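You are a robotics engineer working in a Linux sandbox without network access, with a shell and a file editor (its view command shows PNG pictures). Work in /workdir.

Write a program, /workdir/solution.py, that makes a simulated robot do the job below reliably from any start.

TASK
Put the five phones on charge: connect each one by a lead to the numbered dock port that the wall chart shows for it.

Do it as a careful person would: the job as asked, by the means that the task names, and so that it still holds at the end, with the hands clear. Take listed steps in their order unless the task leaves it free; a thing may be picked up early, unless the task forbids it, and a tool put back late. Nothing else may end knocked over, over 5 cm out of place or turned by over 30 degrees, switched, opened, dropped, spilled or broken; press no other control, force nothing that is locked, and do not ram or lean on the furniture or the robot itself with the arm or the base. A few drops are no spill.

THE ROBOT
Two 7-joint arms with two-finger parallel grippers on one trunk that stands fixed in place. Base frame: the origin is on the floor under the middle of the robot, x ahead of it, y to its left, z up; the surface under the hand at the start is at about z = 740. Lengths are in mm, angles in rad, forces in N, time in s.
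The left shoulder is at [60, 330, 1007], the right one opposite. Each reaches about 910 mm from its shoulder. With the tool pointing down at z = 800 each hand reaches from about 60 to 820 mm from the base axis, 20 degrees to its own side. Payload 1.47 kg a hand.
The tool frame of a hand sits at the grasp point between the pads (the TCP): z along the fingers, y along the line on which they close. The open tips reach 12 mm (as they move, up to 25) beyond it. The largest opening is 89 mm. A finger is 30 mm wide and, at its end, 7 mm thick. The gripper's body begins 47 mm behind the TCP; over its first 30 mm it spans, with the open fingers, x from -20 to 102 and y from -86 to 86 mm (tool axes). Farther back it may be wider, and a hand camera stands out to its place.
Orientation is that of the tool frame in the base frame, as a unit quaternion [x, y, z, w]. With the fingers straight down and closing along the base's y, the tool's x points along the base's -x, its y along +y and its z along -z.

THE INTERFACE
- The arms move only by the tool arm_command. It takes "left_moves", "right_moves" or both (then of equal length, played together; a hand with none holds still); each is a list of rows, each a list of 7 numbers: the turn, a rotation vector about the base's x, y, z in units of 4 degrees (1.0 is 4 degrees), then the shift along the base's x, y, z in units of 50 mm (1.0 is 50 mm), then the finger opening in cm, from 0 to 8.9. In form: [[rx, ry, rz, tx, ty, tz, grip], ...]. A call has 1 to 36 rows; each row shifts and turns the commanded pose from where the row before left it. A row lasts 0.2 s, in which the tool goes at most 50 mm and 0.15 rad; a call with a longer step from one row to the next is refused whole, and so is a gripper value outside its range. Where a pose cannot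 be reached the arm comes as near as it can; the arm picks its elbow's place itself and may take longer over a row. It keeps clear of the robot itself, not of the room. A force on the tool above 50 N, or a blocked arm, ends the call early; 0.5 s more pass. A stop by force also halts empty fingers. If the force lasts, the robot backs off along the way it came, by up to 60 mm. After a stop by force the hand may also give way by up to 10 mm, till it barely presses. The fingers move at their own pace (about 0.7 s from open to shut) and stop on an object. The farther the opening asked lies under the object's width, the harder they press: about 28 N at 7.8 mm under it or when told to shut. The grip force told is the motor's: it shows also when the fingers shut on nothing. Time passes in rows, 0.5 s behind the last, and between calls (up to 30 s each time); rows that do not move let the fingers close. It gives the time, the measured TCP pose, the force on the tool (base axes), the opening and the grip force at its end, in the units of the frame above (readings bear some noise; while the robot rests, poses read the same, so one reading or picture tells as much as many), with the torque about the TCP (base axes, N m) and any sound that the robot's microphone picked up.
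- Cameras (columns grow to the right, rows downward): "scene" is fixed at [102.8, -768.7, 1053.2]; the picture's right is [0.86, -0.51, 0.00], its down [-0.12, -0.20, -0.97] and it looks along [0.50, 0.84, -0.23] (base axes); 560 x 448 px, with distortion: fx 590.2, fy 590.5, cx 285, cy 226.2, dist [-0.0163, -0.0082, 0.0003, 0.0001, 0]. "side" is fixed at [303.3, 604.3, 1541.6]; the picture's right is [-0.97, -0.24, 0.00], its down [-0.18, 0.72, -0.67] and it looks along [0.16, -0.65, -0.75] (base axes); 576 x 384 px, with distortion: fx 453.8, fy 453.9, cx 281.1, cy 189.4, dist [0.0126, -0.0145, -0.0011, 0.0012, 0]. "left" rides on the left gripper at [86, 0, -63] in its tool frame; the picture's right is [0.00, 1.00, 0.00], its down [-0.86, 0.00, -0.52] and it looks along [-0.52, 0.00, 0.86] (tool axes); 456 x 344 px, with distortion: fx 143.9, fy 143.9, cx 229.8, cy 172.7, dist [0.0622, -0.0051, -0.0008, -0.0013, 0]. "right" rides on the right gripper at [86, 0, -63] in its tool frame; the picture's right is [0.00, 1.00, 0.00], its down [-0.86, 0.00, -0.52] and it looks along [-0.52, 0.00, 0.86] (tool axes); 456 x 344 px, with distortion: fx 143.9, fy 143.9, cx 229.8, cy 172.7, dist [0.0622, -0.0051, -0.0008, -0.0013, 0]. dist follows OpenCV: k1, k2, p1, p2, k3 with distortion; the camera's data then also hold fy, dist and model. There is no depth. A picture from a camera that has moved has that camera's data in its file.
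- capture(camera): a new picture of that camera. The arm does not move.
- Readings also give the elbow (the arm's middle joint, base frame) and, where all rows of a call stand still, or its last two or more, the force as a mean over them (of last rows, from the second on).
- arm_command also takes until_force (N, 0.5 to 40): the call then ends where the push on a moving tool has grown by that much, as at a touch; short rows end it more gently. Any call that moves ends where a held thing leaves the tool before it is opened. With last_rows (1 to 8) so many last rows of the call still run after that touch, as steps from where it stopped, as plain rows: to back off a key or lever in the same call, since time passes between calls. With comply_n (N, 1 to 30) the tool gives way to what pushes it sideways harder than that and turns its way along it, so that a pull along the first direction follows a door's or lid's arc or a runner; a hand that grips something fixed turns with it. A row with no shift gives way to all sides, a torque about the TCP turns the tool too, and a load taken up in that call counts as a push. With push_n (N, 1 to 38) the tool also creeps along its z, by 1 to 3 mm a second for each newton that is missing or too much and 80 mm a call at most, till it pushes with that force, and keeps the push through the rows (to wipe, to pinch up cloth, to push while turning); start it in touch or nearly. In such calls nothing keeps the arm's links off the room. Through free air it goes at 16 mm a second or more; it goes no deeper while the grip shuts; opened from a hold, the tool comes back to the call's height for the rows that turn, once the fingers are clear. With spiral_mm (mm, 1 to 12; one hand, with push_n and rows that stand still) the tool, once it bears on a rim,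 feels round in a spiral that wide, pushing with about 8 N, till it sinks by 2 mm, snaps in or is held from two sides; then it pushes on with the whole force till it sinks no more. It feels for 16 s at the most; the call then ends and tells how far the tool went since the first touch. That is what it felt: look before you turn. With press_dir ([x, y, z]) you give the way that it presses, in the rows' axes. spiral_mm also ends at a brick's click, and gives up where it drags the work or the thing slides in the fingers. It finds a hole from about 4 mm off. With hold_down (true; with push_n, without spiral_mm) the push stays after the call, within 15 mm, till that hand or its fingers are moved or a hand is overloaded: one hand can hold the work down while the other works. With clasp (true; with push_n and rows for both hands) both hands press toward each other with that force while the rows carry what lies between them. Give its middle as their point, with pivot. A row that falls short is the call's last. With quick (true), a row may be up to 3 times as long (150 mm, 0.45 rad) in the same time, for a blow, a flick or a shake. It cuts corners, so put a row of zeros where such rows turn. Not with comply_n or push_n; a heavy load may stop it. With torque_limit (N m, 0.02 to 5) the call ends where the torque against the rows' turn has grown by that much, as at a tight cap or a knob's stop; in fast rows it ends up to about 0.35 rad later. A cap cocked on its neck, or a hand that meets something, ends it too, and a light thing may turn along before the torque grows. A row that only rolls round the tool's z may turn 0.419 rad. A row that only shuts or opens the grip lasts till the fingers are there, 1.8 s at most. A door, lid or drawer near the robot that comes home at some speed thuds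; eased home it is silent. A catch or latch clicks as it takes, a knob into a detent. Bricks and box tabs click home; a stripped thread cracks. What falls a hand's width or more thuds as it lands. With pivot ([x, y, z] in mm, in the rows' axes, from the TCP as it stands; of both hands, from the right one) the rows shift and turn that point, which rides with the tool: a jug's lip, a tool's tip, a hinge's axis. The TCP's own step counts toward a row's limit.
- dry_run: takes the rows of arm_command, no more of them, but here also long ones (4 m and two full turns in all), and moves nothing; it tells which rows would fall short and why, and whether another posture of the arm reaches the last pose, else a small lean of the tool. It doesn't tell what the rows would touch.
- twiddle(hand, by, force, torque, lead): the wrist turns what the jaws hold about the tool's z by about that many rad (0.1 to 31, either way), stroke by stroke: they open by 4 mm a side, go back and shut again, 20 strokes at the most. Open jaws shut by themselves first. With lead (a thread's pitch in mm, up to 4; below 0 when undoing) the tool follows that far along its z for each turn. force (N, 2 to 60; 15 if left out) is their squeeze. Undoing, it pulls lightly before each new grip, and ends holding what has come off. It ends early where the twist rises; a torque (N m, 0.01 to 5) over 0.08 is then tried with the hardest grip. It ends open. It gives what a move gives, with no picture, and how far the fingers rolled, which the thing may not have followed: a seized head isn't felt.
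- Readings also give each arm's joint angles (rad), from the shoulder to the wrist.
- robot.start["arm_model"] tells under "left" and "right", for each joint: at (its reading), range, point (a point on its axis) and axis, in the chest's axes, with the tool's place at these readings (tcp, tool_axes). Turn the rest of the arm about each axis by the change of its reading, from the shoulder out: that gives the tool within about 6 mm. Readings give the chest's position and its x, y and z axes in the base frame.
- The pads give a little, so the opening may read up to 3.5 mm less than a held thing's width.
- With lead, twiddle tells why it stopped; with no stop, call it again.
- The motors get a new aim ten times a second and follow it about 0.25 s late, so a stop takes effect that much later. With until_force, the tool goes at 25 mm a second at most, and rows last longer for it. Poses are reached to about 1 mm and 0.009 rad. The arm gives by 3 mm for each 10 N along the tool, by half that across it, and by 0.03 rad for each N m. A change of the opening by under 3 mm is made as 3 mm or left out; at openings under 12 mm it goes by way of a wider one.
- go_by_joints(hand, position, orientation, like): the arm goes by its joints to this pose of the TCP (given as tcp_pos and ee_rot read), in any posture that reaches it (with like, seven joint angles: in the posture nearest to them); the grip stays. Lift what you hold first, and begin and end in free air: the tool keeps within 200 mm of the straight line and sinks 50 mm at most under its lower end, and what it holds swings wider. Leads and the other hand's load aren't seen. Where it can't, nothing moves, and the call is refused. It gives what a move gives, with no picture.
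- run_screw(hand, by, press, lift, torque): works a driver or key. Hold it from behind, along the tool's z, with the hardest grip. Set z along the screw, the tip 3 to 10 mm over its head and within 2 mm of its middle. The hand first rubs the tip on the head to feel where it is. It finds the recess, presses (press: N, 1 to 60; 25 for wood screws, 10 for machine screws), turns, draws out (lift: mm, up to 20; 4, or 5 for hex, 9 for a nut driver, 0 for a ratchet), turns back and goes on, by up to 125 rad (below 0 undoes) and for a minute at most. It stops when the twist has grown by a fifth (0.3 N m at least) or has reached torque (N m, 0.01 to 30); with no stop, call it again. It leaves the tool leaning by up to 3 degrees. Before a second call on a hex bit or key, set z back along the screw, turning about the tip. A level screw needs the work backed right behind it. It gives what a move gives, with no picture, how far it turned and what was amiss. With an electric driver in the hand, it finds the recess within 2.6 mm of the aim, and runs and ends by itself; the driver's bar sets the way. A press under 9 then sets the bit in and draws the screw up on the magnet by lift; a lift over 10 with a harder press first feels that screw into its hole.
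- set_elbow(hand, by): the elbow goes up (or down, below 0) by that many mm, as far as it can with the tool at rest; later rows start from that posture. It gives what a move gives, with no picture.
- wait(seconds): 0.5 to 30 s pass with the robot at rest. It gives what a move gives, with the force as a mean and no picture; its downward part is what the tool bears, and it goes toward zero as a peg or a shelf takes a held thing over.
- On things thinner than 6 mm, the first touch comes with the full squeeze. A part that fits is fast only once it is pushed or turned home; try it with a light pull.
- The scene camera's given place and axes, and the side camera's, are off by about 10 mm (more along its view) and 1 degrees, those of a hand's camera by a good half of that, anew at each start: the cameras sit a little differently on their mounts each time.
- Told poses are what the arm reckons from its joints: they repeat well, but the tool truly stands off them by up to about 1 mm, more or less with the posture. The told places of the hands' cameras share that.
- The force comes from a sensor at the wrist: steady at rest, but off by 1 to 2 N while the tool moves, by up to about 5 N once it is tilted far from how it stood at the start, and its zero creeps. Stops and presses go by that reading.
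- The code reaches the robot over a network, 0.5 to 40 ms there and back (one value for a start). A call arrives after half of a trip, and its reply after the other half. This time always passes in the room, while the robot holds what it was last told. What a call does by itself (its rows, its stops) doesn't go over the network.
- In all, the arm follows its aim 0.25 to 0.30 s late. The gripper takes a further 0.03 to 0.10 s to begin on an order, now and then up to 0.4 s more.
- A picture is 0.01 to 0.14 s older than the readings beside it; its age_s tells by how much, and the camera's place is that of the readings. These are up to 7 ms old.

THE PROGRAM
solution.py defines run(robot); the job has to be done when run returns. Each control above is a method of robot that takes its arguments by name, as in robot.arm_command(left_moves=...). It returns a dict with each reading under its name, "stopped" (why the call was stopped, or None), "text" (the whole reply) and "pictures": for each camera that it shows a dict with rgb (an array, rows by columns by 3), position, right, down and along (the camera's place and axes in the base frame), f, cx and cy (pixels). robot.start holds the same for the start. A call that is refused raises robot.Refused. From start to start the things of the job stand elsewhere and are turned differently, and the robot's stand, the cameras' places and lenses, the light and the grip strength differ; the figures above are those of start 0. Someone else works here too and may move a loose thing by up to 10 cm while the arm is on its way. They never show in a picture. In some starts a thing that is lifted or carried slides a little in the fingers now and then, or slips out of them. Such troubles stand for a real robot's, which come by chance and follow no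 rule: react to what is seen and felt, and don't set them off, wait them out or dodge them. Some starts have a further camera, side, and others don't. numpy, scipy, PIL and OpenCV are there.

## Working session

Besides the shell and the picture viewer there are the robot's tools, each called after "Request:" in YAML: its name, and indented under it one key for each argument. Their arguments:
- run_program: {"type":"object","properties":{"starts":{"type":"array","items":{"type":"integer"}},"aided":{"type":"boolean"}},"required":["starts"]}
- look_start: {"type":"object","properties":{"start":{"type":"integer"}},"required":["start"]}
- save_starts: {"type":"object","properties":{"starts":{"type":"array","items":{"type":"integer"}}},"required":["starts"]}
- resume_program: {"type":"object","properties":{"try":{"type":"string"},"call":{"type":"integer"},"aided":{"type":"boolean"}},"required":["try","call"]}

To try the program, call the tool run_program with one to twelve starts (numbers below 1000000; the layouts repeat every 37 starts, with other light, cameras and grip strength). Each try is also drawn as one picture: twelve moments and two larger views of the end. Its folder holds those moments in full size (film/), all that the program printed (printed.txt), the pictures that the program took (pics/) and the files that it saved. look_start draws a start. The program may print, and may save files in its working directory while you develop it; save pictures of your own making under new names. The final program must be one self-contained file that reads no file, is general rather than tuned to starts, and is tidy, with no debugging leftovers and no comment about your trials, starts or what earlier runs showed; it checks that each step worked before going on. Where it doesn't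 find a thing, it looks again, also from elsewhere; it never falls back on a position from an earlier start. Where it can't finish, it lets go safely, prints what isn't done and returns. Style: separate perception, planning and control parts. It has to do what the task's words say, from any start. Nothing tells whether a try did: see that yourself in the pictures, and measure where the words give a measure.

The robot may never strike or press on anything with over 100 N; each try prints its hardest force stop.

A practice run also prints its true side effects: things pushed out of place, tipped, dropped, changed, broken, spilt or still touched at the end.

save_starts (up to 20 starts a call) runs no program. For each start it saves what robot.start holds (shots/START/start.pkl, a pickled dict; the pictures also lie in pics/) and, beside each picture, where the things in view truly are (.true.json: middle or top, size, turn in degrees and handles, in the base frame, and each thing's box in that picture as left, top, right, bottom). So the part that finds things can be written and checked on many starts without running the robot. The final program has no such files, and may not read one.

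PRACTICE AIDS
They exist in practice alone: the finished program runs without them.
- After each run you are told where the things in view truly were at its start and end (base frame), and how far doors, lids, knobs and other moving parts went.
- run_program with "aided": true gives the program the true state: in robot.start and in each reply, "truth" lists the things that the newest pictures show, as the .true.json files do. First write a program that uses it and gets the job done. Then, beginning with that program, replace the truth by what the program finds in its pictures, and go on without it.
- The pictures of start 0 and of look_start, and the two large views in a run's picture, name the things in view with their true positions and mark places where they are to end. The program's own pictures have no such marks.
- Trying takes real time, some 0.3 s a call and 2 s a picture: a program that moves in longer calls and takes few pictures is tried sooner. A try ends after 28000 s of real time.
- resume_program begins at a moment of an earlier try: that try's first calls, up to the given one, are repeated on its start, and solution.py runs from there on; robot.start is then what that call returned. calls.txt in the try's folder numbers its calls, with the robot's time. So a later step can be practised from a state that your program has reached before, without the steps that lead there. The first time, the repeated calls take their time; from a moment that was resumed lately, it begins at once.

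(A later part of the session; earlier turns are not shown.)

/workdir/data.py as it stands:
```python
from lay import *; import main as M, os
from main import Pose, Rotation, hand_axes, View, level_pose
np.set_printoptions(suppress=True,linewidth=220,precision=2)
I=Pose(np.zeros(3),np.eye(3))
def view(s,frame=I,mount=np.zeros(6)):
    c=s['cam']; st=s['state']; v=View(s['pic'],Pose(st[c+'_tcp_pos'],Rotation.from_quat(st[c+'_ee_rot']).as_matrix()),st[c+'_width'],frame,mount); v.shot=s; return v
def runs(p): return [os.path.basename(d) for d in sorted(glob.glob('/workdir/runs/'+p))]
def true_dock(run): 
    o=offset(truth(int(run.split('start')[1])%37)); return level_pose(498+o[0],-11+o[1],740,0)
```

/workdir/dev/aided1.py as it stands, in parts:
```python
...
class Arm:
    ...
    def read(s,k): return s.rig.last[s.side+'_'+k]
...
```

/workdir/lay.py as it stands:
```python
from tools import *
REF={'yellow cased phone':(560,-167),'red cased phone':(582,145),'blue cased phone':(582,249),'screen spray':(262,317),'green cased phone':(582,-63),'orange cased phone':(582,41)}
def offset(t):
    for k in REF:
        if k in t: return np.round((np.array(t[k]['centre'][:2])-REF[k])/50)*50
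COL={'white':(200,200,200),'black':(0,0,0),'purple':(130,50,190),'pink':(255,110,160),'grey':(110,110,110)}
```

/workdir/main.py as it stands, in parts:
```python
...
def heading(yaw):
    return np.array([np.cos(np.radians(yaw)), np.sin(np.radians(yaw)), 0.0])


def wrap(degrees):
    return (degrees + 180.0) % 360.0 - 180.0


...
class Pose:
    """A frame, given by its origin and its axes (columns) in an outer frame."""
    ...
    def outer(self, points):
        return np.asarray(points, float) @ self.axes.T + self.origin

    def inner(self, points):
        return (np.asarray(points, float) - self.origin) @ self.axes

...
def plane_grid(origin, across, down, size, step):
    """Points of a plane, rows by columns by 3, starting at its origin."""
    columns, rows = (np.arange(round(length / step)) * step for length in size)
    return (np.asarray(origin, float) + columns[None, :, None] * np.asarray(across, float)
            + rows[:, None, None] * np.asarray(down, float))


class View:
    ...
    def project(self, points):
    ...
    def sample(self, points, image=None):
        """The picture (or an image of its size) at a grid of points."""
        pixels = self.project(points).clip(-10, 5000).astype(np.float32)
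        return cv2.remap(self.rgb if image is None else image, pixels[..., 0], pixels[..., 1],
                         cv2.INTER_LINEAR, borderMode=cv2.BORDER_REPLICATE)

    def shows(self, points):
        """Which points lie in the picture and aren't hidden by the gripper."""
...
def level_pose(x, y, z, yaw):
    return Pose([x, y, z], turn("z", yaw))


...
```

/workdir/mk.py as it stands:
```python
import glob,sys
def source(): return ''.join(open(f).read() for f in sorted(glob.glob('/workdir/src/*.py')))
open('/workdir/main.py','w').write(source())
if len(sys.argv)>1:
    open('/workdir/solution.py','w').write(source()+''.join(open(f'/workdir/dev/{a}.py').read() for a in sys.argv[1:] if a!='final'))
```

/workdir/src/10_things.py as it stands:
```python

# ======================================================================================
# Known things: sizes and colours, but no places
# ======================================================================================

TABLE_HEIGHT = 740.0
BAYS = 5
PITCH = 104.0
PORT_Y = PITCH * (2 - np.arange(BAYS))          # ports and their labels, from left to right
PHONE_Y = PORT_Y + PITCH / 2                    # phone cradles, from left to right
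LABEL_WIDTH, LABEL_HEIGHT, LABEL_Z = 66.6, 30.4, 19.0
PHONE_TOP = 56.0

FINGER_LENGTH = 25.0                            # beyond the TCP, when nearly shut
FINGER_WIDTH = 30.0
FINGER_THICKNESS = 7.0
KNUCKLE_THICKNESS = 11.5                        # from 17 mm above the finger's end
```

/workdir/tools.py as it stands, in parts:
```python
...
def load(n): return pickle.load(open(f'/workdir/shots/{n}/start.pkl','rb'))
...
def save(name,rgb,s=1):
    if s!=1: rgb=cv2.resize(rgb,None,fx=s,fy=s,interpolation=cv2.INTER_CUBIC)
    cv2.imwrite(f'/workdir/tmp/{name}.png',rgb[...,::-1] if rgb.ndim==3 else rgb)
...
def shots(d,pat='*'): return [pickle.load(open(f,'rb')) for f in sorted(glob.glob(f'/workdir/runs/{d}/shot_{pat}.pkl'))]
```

```bash
cd /workdir; cat > src/40_chart.py <<'E'

# ======================================================================================
# Perception: which phone goes to which port
# ======================================================================================

def composite(views, grid, images=None):
    """A plane put together from the views that show each part of it most sharply, and where seen."""
    total, weights = 0.0, 1e-12
    for view, image in zip(views, images or [None] * len(views)):
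        pixels = view.project(grid)
        down, across = np.gradient(pixels, axis=(0, 1))
        density = np.abs(down[..., 0] * across[..., 1] - down[..., 1] * across[..., 0])
        distance = np.linalg.norm(grid - view.camera.origin, axis=-1)
        weight = view.shows(grid) * (np.minimum(density, 4.0) * 200 / distance) ** 3
        total = total + weight[..., None] * view.sample(grid, image)
        weights = weights + weight
    return total / weights[..., None], weights > 1e-11


def hue_of(rgb):
    return float(cv2.cvtColor(np.float32([[rgb]]), cv2.COLOR_RGB2HSV)[0, 0, 0])


def saturation(rgb):
    return (rgb.max(axis=-1) - rgb.min(axis=-1)) / (rgb.max(axis=-1) + 0.15)


def glyph(ink):
    """The tallest mark in an ink image (0 to 1), centred and scaled to a standard height."""
    marks, count = ndimage.label(ink > 0.45)
    if count == 0:
        return None
    boxes = ndimage.find_objects(marks)
    tallest = int(np.argmax([rows.stop - rows.start for rows, _ in boxes]))
    rows, columns = boxes[tallest]
    mark = np.float32(ink * ndimage.binary_dilation(marks == tallest + 1, iterations=3))
    scale = 32 / (rows.stop - rows.start)
    middle = np.array([columns.start + columns.stop - 1, rows.start + rows.stop - 1]) / 2
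    warp = np.c_[scale * np.eye(2), np.array([14, 20]) - scale * middle]
    shape = cv2.GaussianBlur(cv2.warpAffine(mark, warp, (29, 41)), None, 1.0)
    shape -= shape.mean()
    return shape / np.linalg.norm(shape)


@dataclass
class Bay:
    """What is seen of one port's label and of the phone beside it."""
    digit: np.ndarray
    hue: float
    socket_width: float


def socket_blob(views, y):
    """The dark opening in a phone's front: its y and its width, or None."""
    step = 0.25
    grid = plane_grid([PHONE_FACE_X, y - 12, PHONE_SOCKET_Z + 4], [0, 1, 0], [0, 0, -1], (24, 8), step)
    front, seen = composite(views, grid)
    profile = front.max(axis=-1)[8:-8].mean(axis=0)
    case = np.median(np.r_[profile[:16], profile[-16:]])
    if not seen.all() or profile.min() > 0.8 * case:
        return None
    depth = np.clip((case - profile) / (case - profile.min()) - 0.3, 0, 0.4) / 0.4
    return y - 12 + step * float(depth @ np.arange(len(depth)) / depth.sum()), step * float(depth.sum())


def read_bays(views):
    """The five bays from left to right, or None if a part of them can't be made out."""
    bays = []
    for port_y, phone_y in zip(PORT_Y, PHONE_Y):
        face, seen = composite(views, plane_grid([0, port_y + 52, LABEL_Z + 14], [0, -1, 0], [0, 0, -1],
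                                                 (40, 28), 0.4))
        white = np.median(face[:, :35].reshape(-1, 3), axis=0)
        label = face[:, 52:].mean(axis=-1)
        dark, light = np.percentile(label, [15, 95])
        front, _ = composite(views, plane_grid([PHONE_FACE_X, phone_y + 16, PHONE_SOCKET_Z + 3],
                                               [0, -1, 0], [0, 0, -1], (32, 6), 1.0))
        colour = np.median(front.reshape(-1, 3), axis=0) / white
        digit, socket = glyph(np.clip((label - dark) / (light - dark + 1), 0, 1)), socket_blob(views, phone_y)
        if not seen.all() or digit is None or socket is None or saturation(colour) < 0.25:
            return None
        bays.append(Bay(digit, hue_of(colour), socket[1]))
    return bays


def read_chart(view):
    """The chart's columns as (hue of the phone's picture, digit under it), or None."""
    grid = plane_grid([WALL_DISTANCE, 420, 480], [0, -1, 0], [0, 0, -1], (840, 440), 1.0)
    wall, seen = view.sample(grid), view.shows(grid)
    wall = wall / np.median(wall[seen], axis=0)
    coloured = ndimage.binary_opening((saturation(wall) > 0.3) & seen)
    blobs, _ = ndimage.label(ndimage.binary_closing(coloured, iterations=3))
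    icons = [(rows, columns) for rows, columns in ndimage.find_objects(blobs)
             if 35 < rows.stop - rows.start < 130 and 15 < columns.stop - columns.start < 70]
    columns_read = []
    for rows, columns in icons:
        middle = (columns.start + columns.stop) // 2
        below = wall[rows.stop + 5:rows.stop + 150, max(middle - 26, 0):middle + 26].mean(axis=-1)
        if below.shape[0] < 100:
            continue
        dark, paper = np.percentile(below, [2, 80])
        digit = glyph(np.clip((paper - below) / (paper - dark + 0.01), 0, 1))
        if digit is not None and dark < 0.6 * paper:
            colour = wall[rows, columns][coloured[rows, columns]].mean(axis=0)
            columns_read.append((hue_of(colour), digit))
    return columns_read if len(columns_read) == BAYS else None


def match_chart(bays, columns):
    """For each phone (by its bay) the bay of its port, or None if the match is doubtful."""
    hue_gap = np.abs(wrap(np.array([[bay.hue - hue for hue, _ in columns] for bay in bays])))
    likeness = np.array([[float((digit * bay.digit).sum()) for bay in bays] for _, digit in columns])
    phones, column_of = linear_sum_assignment(hue_gap ** 2)
    each, port_of = linear_sum_assignment(-likeness)
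    if hue_gap[phones, column_of].max() > 25 or likeness[each, port_of].min() < 0.6:
        return None
    return [int(port_of[column]) for column in column_of]
E
sed -i 's/^PHONE_TOP = 56.0/PHONE_FACE_X, PHONE_SOCKET_Z, PHONE_TOP = 2.0, 48.7, 56.0\nWALL_DISTANCE = 250.0                           # roughly; it only sets the scale of the chart/' src/10_things.py
python mk.py; cat >> data.py <<'E'
def cal(r,c):
    o,a,m=pickle.load(open('/workdir/tmp/cal.pkl','rb'))[r,c]; return Pose(o,a),m
def views(r,pat): return [view(s,*cal(r,s['cam'])) for s in shots(r,pat) if s['cam']!='scene']
u8=lambda im:np.clip(im,0,255).astype(np.uint8)
E
python - <<'E'
from data import *
ims=[]
for r in runs('01[01]*'):
    V=views(r,'*cal[0-3]'); g=M.plane_grid([1,300,62],[0,-1,0],[0,0,-1],(560,64),.4); im,_=M.composite(V,g)
    b=M.read_bays(V); ch=M.read_chart(views(r,'*chart')[0])
    print(r,b and [(round(x.hue),round(x.socket_width,1)) for x in b],ch and [round(h) for h,_ in ch],b and ch and M.match_chart(b,ch),np.array([M.socket_blob(V,y)[0]-y for y in M.PHONE_Y]))
    if b and ch:
        L=np.array([[float((d*x.digit).sum()) for x in b] for _,d in ch]); S=np.sort(L,1); print('   ',S[:,-1],S[:,-2])
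        gl=np.hstack([x.digit for x in b]+[d for _,d in ch]); im=np.hstack([im,np.dstack([cv2.resize(128+gl*1500,(400,160))]*3)])
    ims.append(u8(im))
save('a',grid(ims,1))
E
```

```text
010_start10 [(220, 9.2), (2, 9.3), (27, 9.9), (140, 9.0), (50, 4.2)] None None [-0.15 -1.02 -0.5   1.6   0.73]
011_start58 [(220, 9.3), (3, 9.4), (26, 9.5), (136, 9.4), (50, 4.2)] None None [ 0.13 -0.83  0.01  1.08  0.67]
011_start61 [(221, 9.4), (3, 9.4), (31, 9.8), (136, 8.0), (49, 4.3)] None None [ 0.55 -0.82 -0.84  0.4   1.05]
011_start63 [(220, 9.3), (3, 9.4), (25, 9.7), (137, 8.8), (49, 4.3)] None None [ 0.67 -0.73  0.01  0.36  0.83]
011_start68 [(220, 9.3), (3, 9.5), (25, 9.9), (139, 8.8), (50, 4.2)] None None [ 0.36 -0.71 -0.22  0.96  0.83]
011_start69 [(221, 9.5), (3, 9.4), (27, 9.3), (136, 9.0), (49, 4.2)] None None [-0.23 -1.1   0.    1.25  0.79]
011_start71 [(221, 9.3), (3, 9.6), (29, 9.9), (136, 9.0), (49, 4.2)] None None [ 0.11 -0.3   0.19  2.    0.99]
```

View /workdir/tmp/a.png

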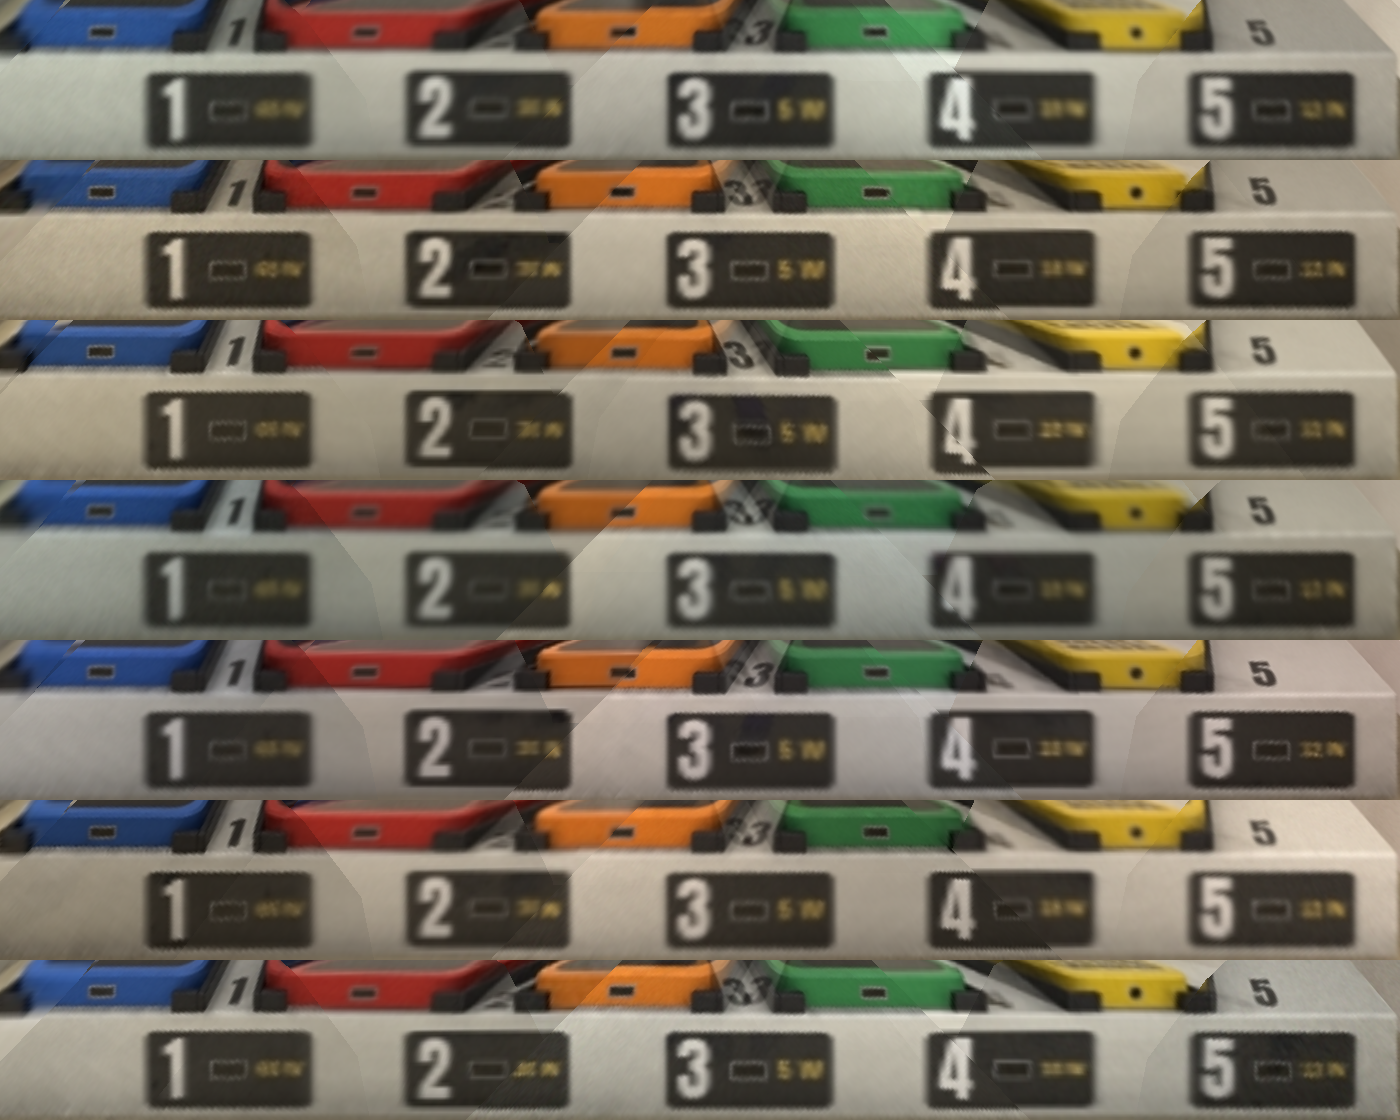

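```bash
cd /workdir; python - <<'E'
from data import *
from scipy import ndimage
ims=[]
for r in runs('01[01]*')[:4]:
    view_=views(r,'*chart')[0]
    grid_ = M.plane_grid([250, 420, 480], [0, -1, 0], [0, 0, -1], (840, 440), 1.0)
    wall, seen = view_.sample(grid_), view_.shows(grid_)
    wall = wall / np.median(wall[seen], axis=0)
    col=ndimage.binary_opening((M.saturation(wall) > 0.3) & seen)
    im=wall*170; im[~seen]*=.5; im[col]=(255,0,255); ims.append(u8(im))
save('a',grid(ims,2))
E
```

```text
(no output)
```

View /workdir/tmp/a.png

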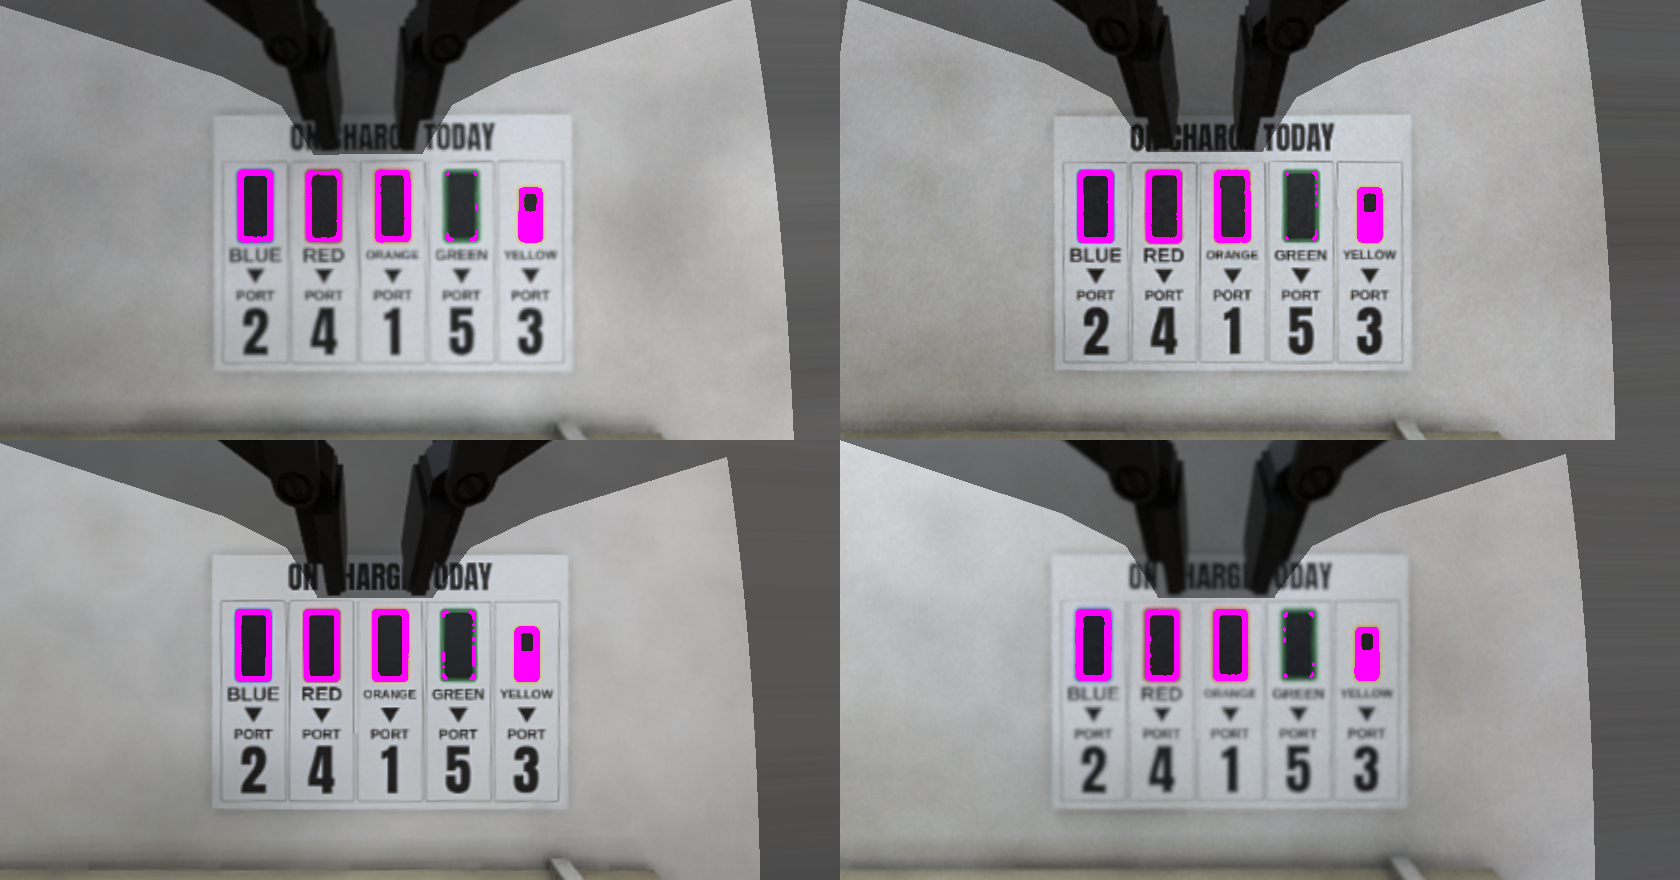

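```bash
cd /workdir; python - <<'E'
s=open('src/40_chart.py').read()
a=s.index("    wall = wall / np.median(wall[seen], axis=0)"); b=s.index("    return columns_read if")
s=s[:a]+'''    paper = cv2.blur(cv2.morphologyEx(cv2.blur(wall, (7, 7)), cv2.MORPH_CLOSE, np.ones((51, 51))), (21, 21))
    wall = wall / (paper + 1)
    blocks, _ = ndimage.label(ndimage.binary_opening((wall.min(axis=-1) < 0.65) & seen, np.ones((25, 15))))
    columns_read = []
    for rows, columns in ndimage.find_objects(blocks):
        icon = wall[rows, columns].reshape(-1, 3)
        tint = saturation(icon)
        middle = (columns.start + columns.stop) // 2
        below = wall[rows.stop + 5:rows.stop + 150, max(middle - 26, 0):middle + 26].mean(axis=-1)
        if np.percentile(tint, 85) < 0.13 or len(icon) > 8000 or len(below) < 120:
            continue
        dark = np.percentile(below, 2)
        digit = glyph(np.clip((0.92 - below) / (0.93 - dark), 0, 1)) if dark < 0.6 else None
        if digit is not None:
            columns_read.append((hue_of(np.average(icon, axis=0, weights=tint ** 2)), digit))
'''+s[b:]
open('src/40_chart.py','w').write(s)
E
python mk.py; cat > t_chart.py <<'E'
from data import *
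import sys
for r in runs(sys.argv[1]):
    V=views(r,'*cal[0-3]')
    b=M.read_bays(V); ch=M.read_chart(views(r,'*chart')[0])
    print(r,b and [round(x.hue) for x in b],ch and [round(h) for h,_ in ch],b and ch and M.match_chart(b,ch),end=' ')
    if b and ch:
        L=np.array([[float((d*x.digit).sum()) for x in b] for _,d in ch]); S=np.sort(L,1); print('   ',S[:,-1],S[:,-2])
E
python t_chart.py '01[01]*'
```

```text
010_start10 [220, 2, 27, 140, 50] [222, 1, 26, 137, 51] [1, 3, 0, 4, 2]     [0.96 0.97 0.97 0.95 0.96] [0.84 0.85 0.76 0.82 0.86]
011_start58 [220, 3, 26, 136, 50] [3, 26, 221, 133, 50] [1, 3, 0, 4, 2]     [0.99 0.99 0.98 0.98 0.98] [0.82 0.75 0.82 0.85 0.85]
011_start61 [221, 3, 31, 136, 49] [221, 2, 27, 137, 50] [1, 3, 0, 4, 2]     [0.98 0.94 0.99 0.97 0.97] [0.83 0.81 0.8  0.83 0.86]
011_start63 [220, 3, 25, 137, 49] [360, 222, 24, 141, 51] [1, 3, 0, 4, 2]     [0.98 0.97 0.97 0.95 0.96] [0.83 0.84 0.79 0.83 0.83]
011_start68 [220, 3, 25, 139, 50] [222, 359, 25, 141, 50] [1, 3, 0, 4, 2]     [0.98 0.98 0.98 0.98 0.98] [0.84 0.81 0.76 0.84 0.85]
011_start69 [221, 3, 27, 136, 49] [137, 2, 27, 221, 50] [1, 3, 0, 4, 2]     [0.97 0.98 0.99 0.97 0.98] [0.84 0.83 0.76 0.85 0.85]
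011_start71 [221, 3, 29, 136, 49] [27, 137, 221, 2, 50] [1, 3, 0, 4, 2]     [0.99 0.97 0.98 0.96 0.98] [0.75 0.85 0.84 0.8  0.85]
```

```bash
cd /workdir; cat >> data.py <<'E'
def plugs_true(r,s):
    D=true_dock(r); o={}
    for t in s['truth'] or []:
        if t['name'].endswith('plug'):
            k,c,_=t['name'].split(); o[c,k]=(D.inner(t['centre']),M.wrap(t['yaw']+90),t['tilt'],t['foot_top_z'])
    return o
E
python - <<'E'
from data import *
from collections import defaultdict
S=defaultdict(list); ims=[]
for r in runs('01[01]*'):
    for v in views(r,'*survey')+views(r,'*over'):
        g=M.plane_grid([-220,330,0],[0,-1,0],[1,0,0],(600,200),2); im=v.sample(g); ok=v.shows(g)&(np.linalg.norm(g[...,:2]-v.camera.origin[:2],axis=-1)<150); tab=np.median(im[ok],0)
        for (c,k),(p,yaw,tilt,ft) in plugs_true(r,v.shot).items():
            if np.linalg.norm(p[:2]-v.camera.origin[:2])<130 and k=='wide' and abs(yaw)<90:
                u=M.heading(yaw); n=np.cross([0,0,1],u); gg=M.plane_grid(np.r_[p[:2],9]-8*u-3*n,n,u,(6,14),1)
                if v.shows(gg).all(): S[c].append(np.median(v.sample(gg).reshape(-1,3),0)/tab)
        S['table'].append(tab)
    v=views(r,'*left_survey')[0]; g=M.plane_grid([-10,230,4],[0,-1,0],[-1,0,0],(330,200),.7); im=v.sample(g); tab=np.median(im[v.shows(g)],0); ims.append(u8(im/tab*128))
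for c,a in S.items(): a=np.array(a); print(c,len(a),np.median(a,0),a.min(0),a.max(0), 'chroma r/g b/g',np.log(a[:,0]/a[:,1]).mean().round(2),np.log(a[:,0]/a[:,1]).std().round(2),np.log(a[:,2]/a[:,1]).mean().round(2),np.log(a[:,2]/a[:,1]).std().round(2))
save('a',grid(ims,4))
E
```

```text
white 16 [1.16 1.23 1.45] [1.06 1.12 1.33] [1.28 1.37 1.63] chroma r/g b/g -0.06 0.0 0.17 0.01
black 29 [0.32 0.33 0.41] [0.27 0.28 0.34] [0.48 0.52 0.62] chroma r/g b/g -0.05 0.02 0.2 0.01
purple 27 [0.61 0.48 1.08] [0.55 0.43 0.97] [0.79 0.67 1.39] chroma r/g b/g 0.24 0.02 0.8 0.04
pink 19 [1.2  0.78 1.14] [1.06 0.66 0.98] [1.31 0.86 1.29] chroma r/g b/g 0.43 0.02 0.38 0.02
table 60 [171.78 157.39 130.73] [139.86 132.95 104.5 ] [225.75 199.14 158.98] chroma r/g b/g 0.09 0.03 -0.21 0.04
grey 21 [0.65 0.71 0.86] [0.54 0.59 0.71] [0.7  0.77 0.96] chroma r/g b/g -0.09 0.01 0.2 0.01
```

View /workdir/tmp/a.png

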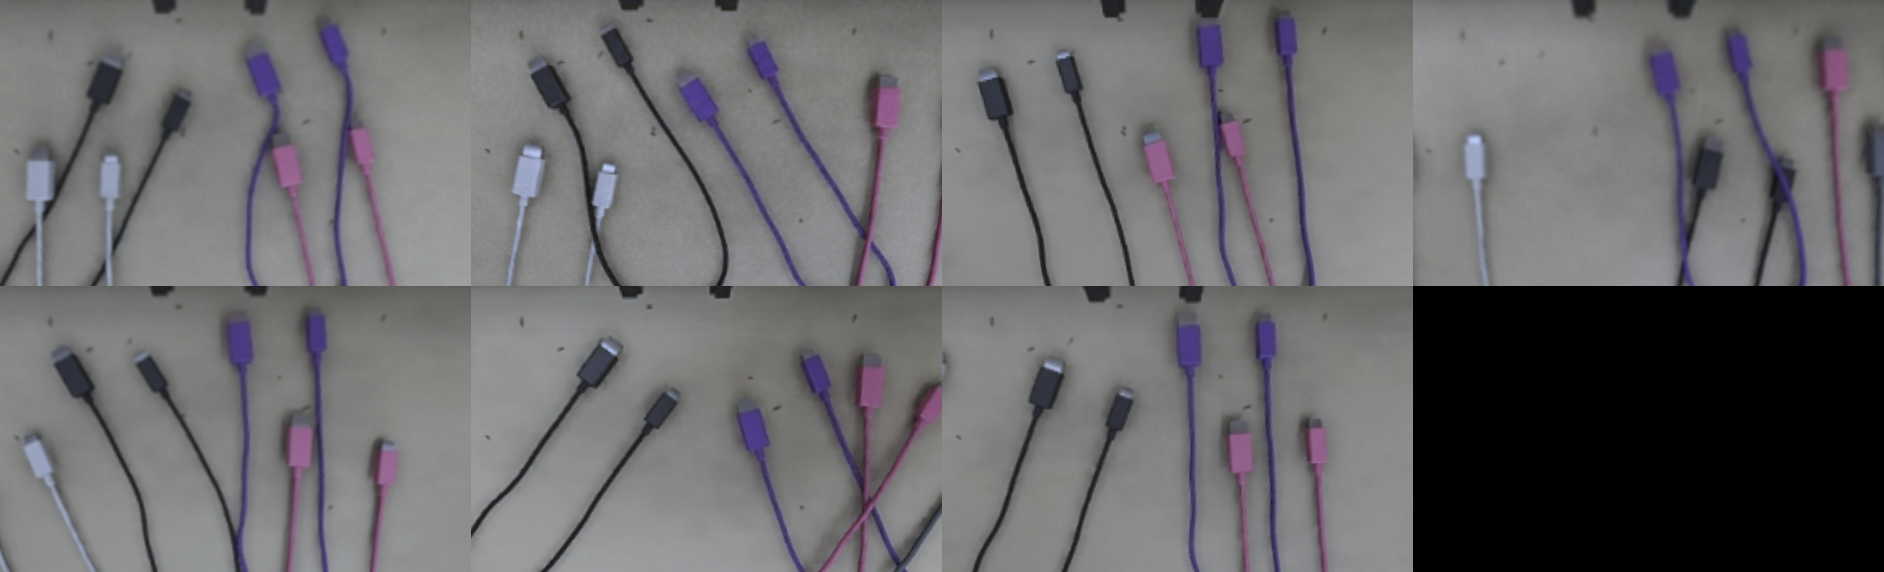

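```bash
cd /workdir; cat >> src/10_things.py <<'E'

@dataclass(frozen=True)
class PlugKind:
    """A plug's sizes. Places along it count from its middle towards its tip."""
    name: str
    width: float
    height: float
    rear: float         # rear and front of the moulded body
    front: float
    tip: float
    tip_width: float
    tip_height: float
    grip: float         # where the TCP holds it
    travel: float       # how deep the tip goes into its socket


WIDE = PlugKind("wide", 16.0, 9.0, -14.0, 12.0, 22.0, 12.0, 4.5, -5.0, 8.0)
SLIM = PlugKind("slim", 12.0, 8.0, -11.0, 12.5, 19.0, 8.3, 2.6, -4.5, 6.5)
ROUND = PlugKind("round", 9.0, 9.0, -14.0, 9.0, 23.0, 3.5, 3.5, -8.0, 13.5)
RELIEF_LENGTH, RELIEF_WIDTH = 8.0, 5.5
CORD_LENGTH, CORD_WIDTH = 395.0, 3.2


@dataclass(frozen=True)
class Lead:
    """A lead: a wide plug at one end and `phone_plug` at the other."""
    name: str
    phone_plug: PlugKind
    colour: tuple       # red, green and blue of a lit face, as multiples of the table's
    shades: tuple       # how much darker and lighter it can look


LEADS = (Lead("white", SLIM, (1.16, 1.23, 1.45), (0.72, 1.35)),
         Lead("black", SLIM, (0.31, 0.33, 0.40), (0.30, 1.30)),
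         Lead("purple", SLIM, (0.61, 0.48, 1.08), (0.50, 1.45)),
         Lead("pink", SLIM, (1.20, 0.78, 1.14), (0.55, 1.30)),
         Lead("grey", ROUND, (0.65, 0.71, 0.86), (0.68, 1.20)))
METAL_COLOUR, METAL_SHADES = (0.72, 0.75, 0.87), (0.55, 2.2)
TABLE_SHADES = (0.55, 1.2)

E
cat > src/45_plugs.py <<'E'

# ======================================================================================
# Perception: plugs and cords on the table
# ======================================================================================

@dataclass
class Plug:
    """A loose plug. `fit` tells how well the picture bears it out, up to 1."""
    lead: Lead
    kind: PlugKind
    centre: np.ndarray
    yaw: float
    on_edge: bool = False
    fit: float = 0.0
    support: float = 0.0

    @property
    def width(self):
        return self.kind.height if self.on_edge else self.kind.width

    @property
    def height(self):
        return self.kind.width if self.on_edge else self.kind.height

    @property
    def pose(self):
        return level_pose(*self.centre[:2], 0, self.yaw)


def colour_gap(rgb, colour, shades):
    """How far each pixel is from the nearest shade of a colour."""
    colour = np.float32(colour)
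    shade = np.clip(rgb @ colour / (colour @ colour), *shades)
    return np.linalg.norm(rgb - shade[..., None] * colour, axis=-1)


def disc(radius):
    return cv2.getStructuringElement(cv2.MORPH_ELLIPSE, (2 * round(radius) + 1,) * 2)


class TablePatch:
    """One view laid flat on the table: rows run along x, columns along y.

    `evidence` holds, for each lead and for metal, a map that is near 1 on it, near -1 on bare
    table, and near 0 where something else is in the way.
    """

    LEVEL = 4.5

    def __init__(self, view, low, high, step, hidden=()):
        self.eye, self.low, self.step = view.camera.origin, np.array(low, float), step
        self.grid = plane_grid([*low, self.LEVEL], [0, 1, 0], [1, 0, 0], (high[1] - low[1], high[0] - low[0]), step)
        rgb = view.sample(self.grid)
        seen = view.shows(self.grid) & (self.grid[..., 0] < -2)
        for corners in hidden:
            cover = np.zeros(seen.shape, np.uint8)
            cv2.fillConvexPoly(cover, cv2.convexHull(np.int32(self.cell(self.cast(corners)))), 1)
            seen &= cover == 0
        self.colour = rgb / self._table_colour(rgb, seen)

        table = colour_gap(self.colour, (1, 1, 1), TABLE_SHADES)
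        gaps = {lead: colour_gap(self.colour, lead.colour, lead.shades) for lead in LEADS}
        nearest = np.min(list(gaps.values()), axis=0)
        strange = (table > 0.08) | (nearest < table)
        bulky = cv2.morphologyEx(np.uint8(strange & seen), cv2.MORPH_OPEN, disc(16 / step))
        self.known = seen & (cv2.dilate(bulky, disc(4 / step)) == 0)
        self.bluish = seen & (self.colour[..., 0] < 0.65 * self.colour[..., 1]) & (self.colour[..., 2] > 0.5)
        self.taken = self.known & (nearest < table)
        self.bare = self.known & ~self.taken
        gaps["metal"] = colour_gap(self.colour, METAL_COLOUR, METAL_SHADES)
        self.evidence = {}
        for name, gap in gaps.items():
            own = np.clip(1.5 * (table - gap) / (table + gap + 0.01), -1, 1)
            other = (nearest < 0.5 * table) & (gap > nearest + 0.05)
            self.evidence[name] = np.float32(np.where(self.known, np.where(other, -0.4, own), -0.1))

    def _table_colour(self, rgb, seen):
        """The colour that the bare table has in each place."""
        near = seen & (np.linalg.norm(self.grid[..., :2] - self.eye[:2], axis=-1) < 130)
        typical = np.median(rgb[near if near.any() else np.ones_like(seen)], axis=0)
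        bare = np.float32(seen & (colour_gap(rgb / typical, (1, 1, 1), (0.7, 1.25)) < 0.045))
        bare = cv2.erode(bare, disc(1.5 / self.step))
        size = (round(30 / self.step),) * 2
        weight = cv2.blur(cv2.blur(bare, size), size)[..., None]
        return (cv2.blur(cv2.blur(rgb * bare[..., None], size), size) + 0.01 * typical) / (weight + 0.01)

    def cast(self, points):
        """Where the camera sees points of the room against this patch."""
        ray = np.asarray(points, float) - self.eye
        return self.eye + ray * ((self.LEVEL - self.eye[2]) / ray[..., 2:])

    def cell(self, points):
        return np.float32((points[..., 1::-1] - self.low[::-1]) / self.step)

    def sample(self, image, points, outside=0.0):
        cells = self.cell(points)
        return cv2.remap(np.float32(image), cells[..., 0], cells[..., 1], cv2.INTER_LINEAR, borderValue=outside)


def plug_boxes(kind, on_edge, slant):
    """The plug's outline as boxes (is metal, from, to, half width), seen at a slant (along, across)."""
    width, height = (kind.height, kind.width) if on_edge else (kind.width, kind.height)
    tip_width, tip_height = (kind.tip_height, kind.tip_width) if on_edge else (kind.tip_width, kind.tip_height)
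    along, across = np.abs(slant) / 2
    rear, front = kind.rear - along * height, kind.front + along * height
    relief = min(kind.rear - RELIEF_LENGTH, rear - 1)
    return [(False, rear, front, width / 2 + across * height),
            (False, relief, rear, RELIEF_WIDTH / 2),
            (False, relief - 9, relief, CORD_WIDTH / 2),
            (True, front, max(kind.tip + along * tip_height, front + 1), tip_width / 2 + across * tip_height)]


def fit_plug(patch, lead, shapes, centre, yaws, reach, step):
    """For each shape (kind, on edge), the place within reach of `centre` that the patch best bears out."""
    count, margin = round(reach / step), round(36 / step)
    side = (2 * (count + margin) + 1) * step
    best = {}
    for yaw in yaws:
        frame = level_pose(*centre[:2], 0, yaw)
        grid = frame.outer(plane_grid([(step - side) / 2] * 2 + [0], [0, 1, 0], [1, 0, 0], (side, side), step))
        sums = [cv2.integral(patch.sample(patch.evidence[name], grid, -0.1)) for name in (lead, "metal")]
        eye = frame.inner(patch.eye)
        for kind, on_edge in shapes:
            support, area = 0.0, 0.0
            for metal, start, end, half in plug_boxes(kind, on_edge, eye[:2] / eye[2]):
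                first, last = (margin + round(place / step + 0.5) for place in (start, end))
                right, left = margin - round(half / step - 0.5), margin + round(half / step - 0.5) + 1
                corners = [sums[metal][row:row + 2 * count + 1, column:column + 2 * count + 1]
                           for row in (first, last) for column in (right, left)]
                weight = step ** 2 * (0.6 if metal else 1.0)
                support = support + weight * (corners[0] - corners[1] - corners[2] + corners[3])
                area += weight * (last - first) * (left - right)
            row, column = np.unravel_index(support.argmax(), support.shape)
            found = float(support[row, column])
            if (kind, on_edge) not in best or found > best[kind, on_edge].support:
                place = frame.outer([(row - count) * step, (column - count) * step, 0])
                best[kind, on_edge] = Plug(lead, kind, place, float(wrap(yaw)), on_edge, found / area, found)
    return list(best.values())


def plug_spots(patch, lead):
    """Places where the lead's colour is thicker than a cord, the best first."""
    size = round(8 / patch.step) | 1
    thick = cv2.blur(cv2.blur(patch.evidence[lead], (size, size)), (size, size))
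    peaks = (thick == cv2.dilate(thick, disc(14 / patch.step))) & (thick > 0.1)
    return patch.grid[peaks][np.argsort(-thick[peaks])][:5]


def find_plugs(patch, lead, shapes):
    """For each place that may hold a plug of this lead, the best fit of each shape."""
    found = []
    for spot in plug_spots(patch, lead):
        rough = max(fit_plug(patch, lead, shapes, spot, np.arange(0, 360, 10), 10, 1.0), key=lambda plug: plug.support)
        found.append(fit_plug(patch, lead, shapes, rough.centre, rough.yaw + np.arange(-10, 11, 2), 5, 0.5))
    return found
E
python mk.py; cat > t_plug.py <<'E'
from data import *
import time,sys
from collections import defaultdict
E=defaultdict(list); ims=[]
for r in runs(sys.argv[1]):
    for v in views(r,'*survey'):
        t=time.time(); y=v.camera.origin[1]; P=M.TablePatch(v,(-280,y-140),(0,y+140),.8); T=plugs_true(r,v.shot)
        im=u8(P.colour*128); im[~P.known]//=2
        for lead in M.LEADS:
            sh=[(k,e) for k in (M.WIDE,lead.phone_plug) for e in (False,True) if not(e and k is M.ROUND)]
            for fits in M.find_plugs(P,lead,sh):
                p=max(fits,key=lambda p:p.support)
                if abs(p.centre[1]-y)>100: continue
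                k=min(T,key=lambda k:np.linalg.norm(T[k][0][:2]-p.centre[:2])); d=p.pose.inner(T[k][0])[:2]; dy=(p.yaw-T[k][1]+90)%180-90
                ok=k==(lead.name,p.kind.name) and not p.on_edge and np.linalg.norm(d)<5 and abs(p.yaw)<90
                if ok: E[k].append([*d,dy,p.fit,p.support,p.support-sorted(q.support for q in fits)[-2]])
                elif p.fit>.15: print(r,lead.name,p.kind.name,p.on_edge,p.centre[:2],round(p.yaw),round(p.fit,2),round(p.support),'near',k,d)
                if p.fit>.15:
                  for m,a,b,h in M.plug_boxes(p.kind,p.on_edge,(0,0)): cv2.polylines(im,[np.int32(P.cell(p.pose.outer([[a,h,0],[b,h,0],[b,-h,0],[a,-h,0]]))*16)],True,(0,255,0) if ok else (255,0,0),1,shift=4)
        ims.append(im[::-1,::-1])
print(time.time()-t)
for k,a in sorted(E.items()): a=np.array(a); print(k,len(a),'mean',a.mean(0),'sd',a.std(0)[:3],'min',a.min(0)[3:])
save('a',grid(ims[:20],4))
E
python t_plug.py '01[01]*'
```

```text
010_start10 black slim False [-68.97 157.16] -22 0.93 451 near ('black', 'wide') [0.96 0.21]
010_start10 black slim True [-90.22 107.71] -24 0.8 255 near ('black', 'slim') [ 0.49 -0.56]
010_start10 purple slim True [-41.88  -3.88] 20 0.73 323 near ('purple', 'slim') [-0.16 -0.08]
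010_start10 white slim True [-136.8   151.85] -2 0.76 310 near ('white', 'slim') [-0.24  1.14]
010_start10 grey wide True [-229.03  324.1 ] 48 0.17 119 near ('white', 'wide') [ -27.82 -151.58]
010_start10 grey wide True [-153.03 -150.44] 38 0.85 496 near ('grey', 'wide') [-0.32 -0.46]
011_start58 black slim False [-71.33 173.63] 30 0.96 472 near ('black', 'wide') [0.47 0.15]
011_start58 purple slim True [-53.28  25.55] 26 0.81 329 near ('purple', 'slim') [ 0.01 -0.62]
011_start58 black wide True [-69.76 175.13] 28 0.92 471 near ('black', 'wide') [-1.62 -0.42]
011_start58 black slim True [-144.99  146.57] -162 0.27 114 near ('white', 'slim') [ 2.32 10.36]
011_start58 grey round False [-224.11  327.69] 66 0.18 88 near ('white', 'wide') [ -89.64 -139.65]
011_start61 purple slim True [-37.7  -10.47] 4 0.77 350 near ('purple', 'slim') [ 0.59 -1.57]
011_start61 grey round False [-224.85  331.68] 74 0.2 95 near ('white', 'wide') [  23.76 -146.99]
011_start61 purple slim True [-38.41 -12.44] 6 0.69 279 near ('purple', 'slim') [1.45 0.29]
011_start61 grey wide True [ -74.5  -148.55] -2 0.75 384 near ('grey', 'wide') [0.48 0.57]
011_start61 grey wide True [ -74.2  -147.77] 0 0.67 379 near ('grey', 'wide') [ 0.2  -0.23]
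011_start63 purple slim True [-48.8   1.9] 12 0.72 322 near ('purple', 'slim') [-0.38 -0.84]
011_start63 white slim True [  -3.4  -313.96] 90 0.21 97 near ('grey', 'round') [161.96 109.6 ]
011_start63 white slim True [  -4.05 -313.48] 92 0.21 96 near ('grey', 'round') [165.18 103.25]
011_start63 white slim True [  -4.25 -313.51] 92 0.21 96 near ('grey', 'round') [165.21 103.05]
011_start63 white slim True [  -3.9  -324.56] -90 0.2 93 near ('grey', 'round') [-172.56 -109.1 ]
011_start63 white slim True [  -3.9  -323.06] -90 0.2 94 near ('grey', 'round') [-171.06 -109.1 ]
011_start68 black slim False [-73.6 177.4] 32 0.96 472 near ('black', 'wide') [0.83 0.19]
011_start68 purple slim True [-44.7    9.42] 2 0.75 318 near ('purple', 'slim') [ 0.69 -0.44]
011_start68 black wide True [-72.07 179.02] 30 0.9 460 near ('black', 'wide') [-1.32 -0.41]
011_start68 grey wide True [-228.7   324.68] 56 0.16 104 near ('white', 'wide') [ -19.31 -103.13]
011_start68 purple slim True [-45.3   8. ] 4 0.76 330 near ('purple', 'slim') [1.37 0.9 ]
011_start68 grey wide True [ -78.47 -149.23] -6 0.77 420 near ('grey', 'wide') [0.44 0.28]
011_start68 grey wide True [ -78.27 -149.43] -4 0.74 438 near ('grey', 'wide') [0.24 0.45]
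011_start69 black slim False [-68.55 142.44] -38 0.21 96 near ('black', 'wide') [2.89 0.43]
011_start69 purple slim True [-72.8  -11.49] 22 0.84 357 near ('purple', 'slim') [ 0.55 -0.77]
011_start69 grey round False [-62.8  140.22] -34 0.56 229 near ('black', 'wide') [-3.09 -1.14]
011_start69 white wide True [-41.36 304.54] -16 0.86 500 near ('white', 'wide') [-1.43 -0.98]
011_start69 grey round False [-229.26  318.08] -112 0.28 134 near ('white', 'slim') [ -2.52 182.62]
011_start69 grey round False [-229.53  318.24] -112 0.28 134 near ('white', 'slim') [ -2.47 182.93]
011_start69 purple slim True [-74.15 -13.26] 22 0.64 234 near ('purple', 'slim') [2.46 0.37]
011_start69 pink slim True [-163.84  -48.53] 148 0.39 120 near ('pink', 'slim') [-82.79   0.7 ]
011_start69 grey wide True [ -73.16 -175.85] -36 0.78 398 near ('grey', 'wide') [-1.18  0.19]
011_start71 black wide True [-81.08 157.15] -20 0.87 472 near ('black', 'wide') [ 0.47 -1.06]
011_start71 purple slim True [-49.4    3.67] 2 0.79 333 near ('purple', 'slim') [-0.62 -0.65]
011_start71 grey wide False [-229.33  330.03] -72 0.18 135 near ('white', 'slim') [134.58 119.6 ]
011_start71 purple slim True [-49.7    2.14] 4 0.74 315 near ('purple', 'slim') [-0.24  0.87]
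0.3237953186035156
('black', 'slim') 6 mean [  0.34  -0.34   0.5    0.6  255.24  19.27] sd [0.75 0.43 0.5 ] min [  0.38 169.03   2.25]
('black', 'wide') 5 mean [ -0.3   -1.9   -0.2    0.76 504.16  47.04] sd [0.53 0.76 0.75] min [  0.72 484.86  27.11]
('grey', 'round') 8 mean [  0.89   0.13   0.75   0.5  179.69  39.28] sd [0.35 0.93 1.2 ] min [ 0.26 93.47  1.45]
('grey', 'wide') 5 mean [ -0.24   0.38   0.6    0.71 452.83  70.94] sd [0.69 0.85 0.8 ] min [  0.59 401.79  15.96]
('pink', 'slim') 7 mean [ -0.56  -0.13   1.     0.78 343.56  19.23] sd [0.55 0.64 0.76] min [  0.71 291.5    1.96]
('pink', 'wide') 9 mean [ -0.65   0.12   0.22   0.76 482.99  58.16] sd [0.55 0.62 1.31] min [  0.69 432.93  11.11]
('purple', 'slim') 1 mean [  0.05   0.07   0.     0.66 301.96  10.21] sd [0. 0. 0.] min [  0.66 301.96  10.21]
('purple', 'wide') 7 mean [ -0.89  -0.22  -1.43   0.68 423.53  31.4 ] sd [0.59 0.51 1.4 ] min [  0.62 385.68   5.62]
('white', 'slim') 8 mean [ -0.58  -0.5    0.12   0.81 360.72  26.05] sd [0.47 0.6  1.05] min [  0.75 328.49  10.45]
('white', 'wide') 6 mean [ -0.75  -0.4    0.17   0.78 495.71  58.05] sd [0.52 0.58 0.69] min [  0.7  453.77  13.74]
```

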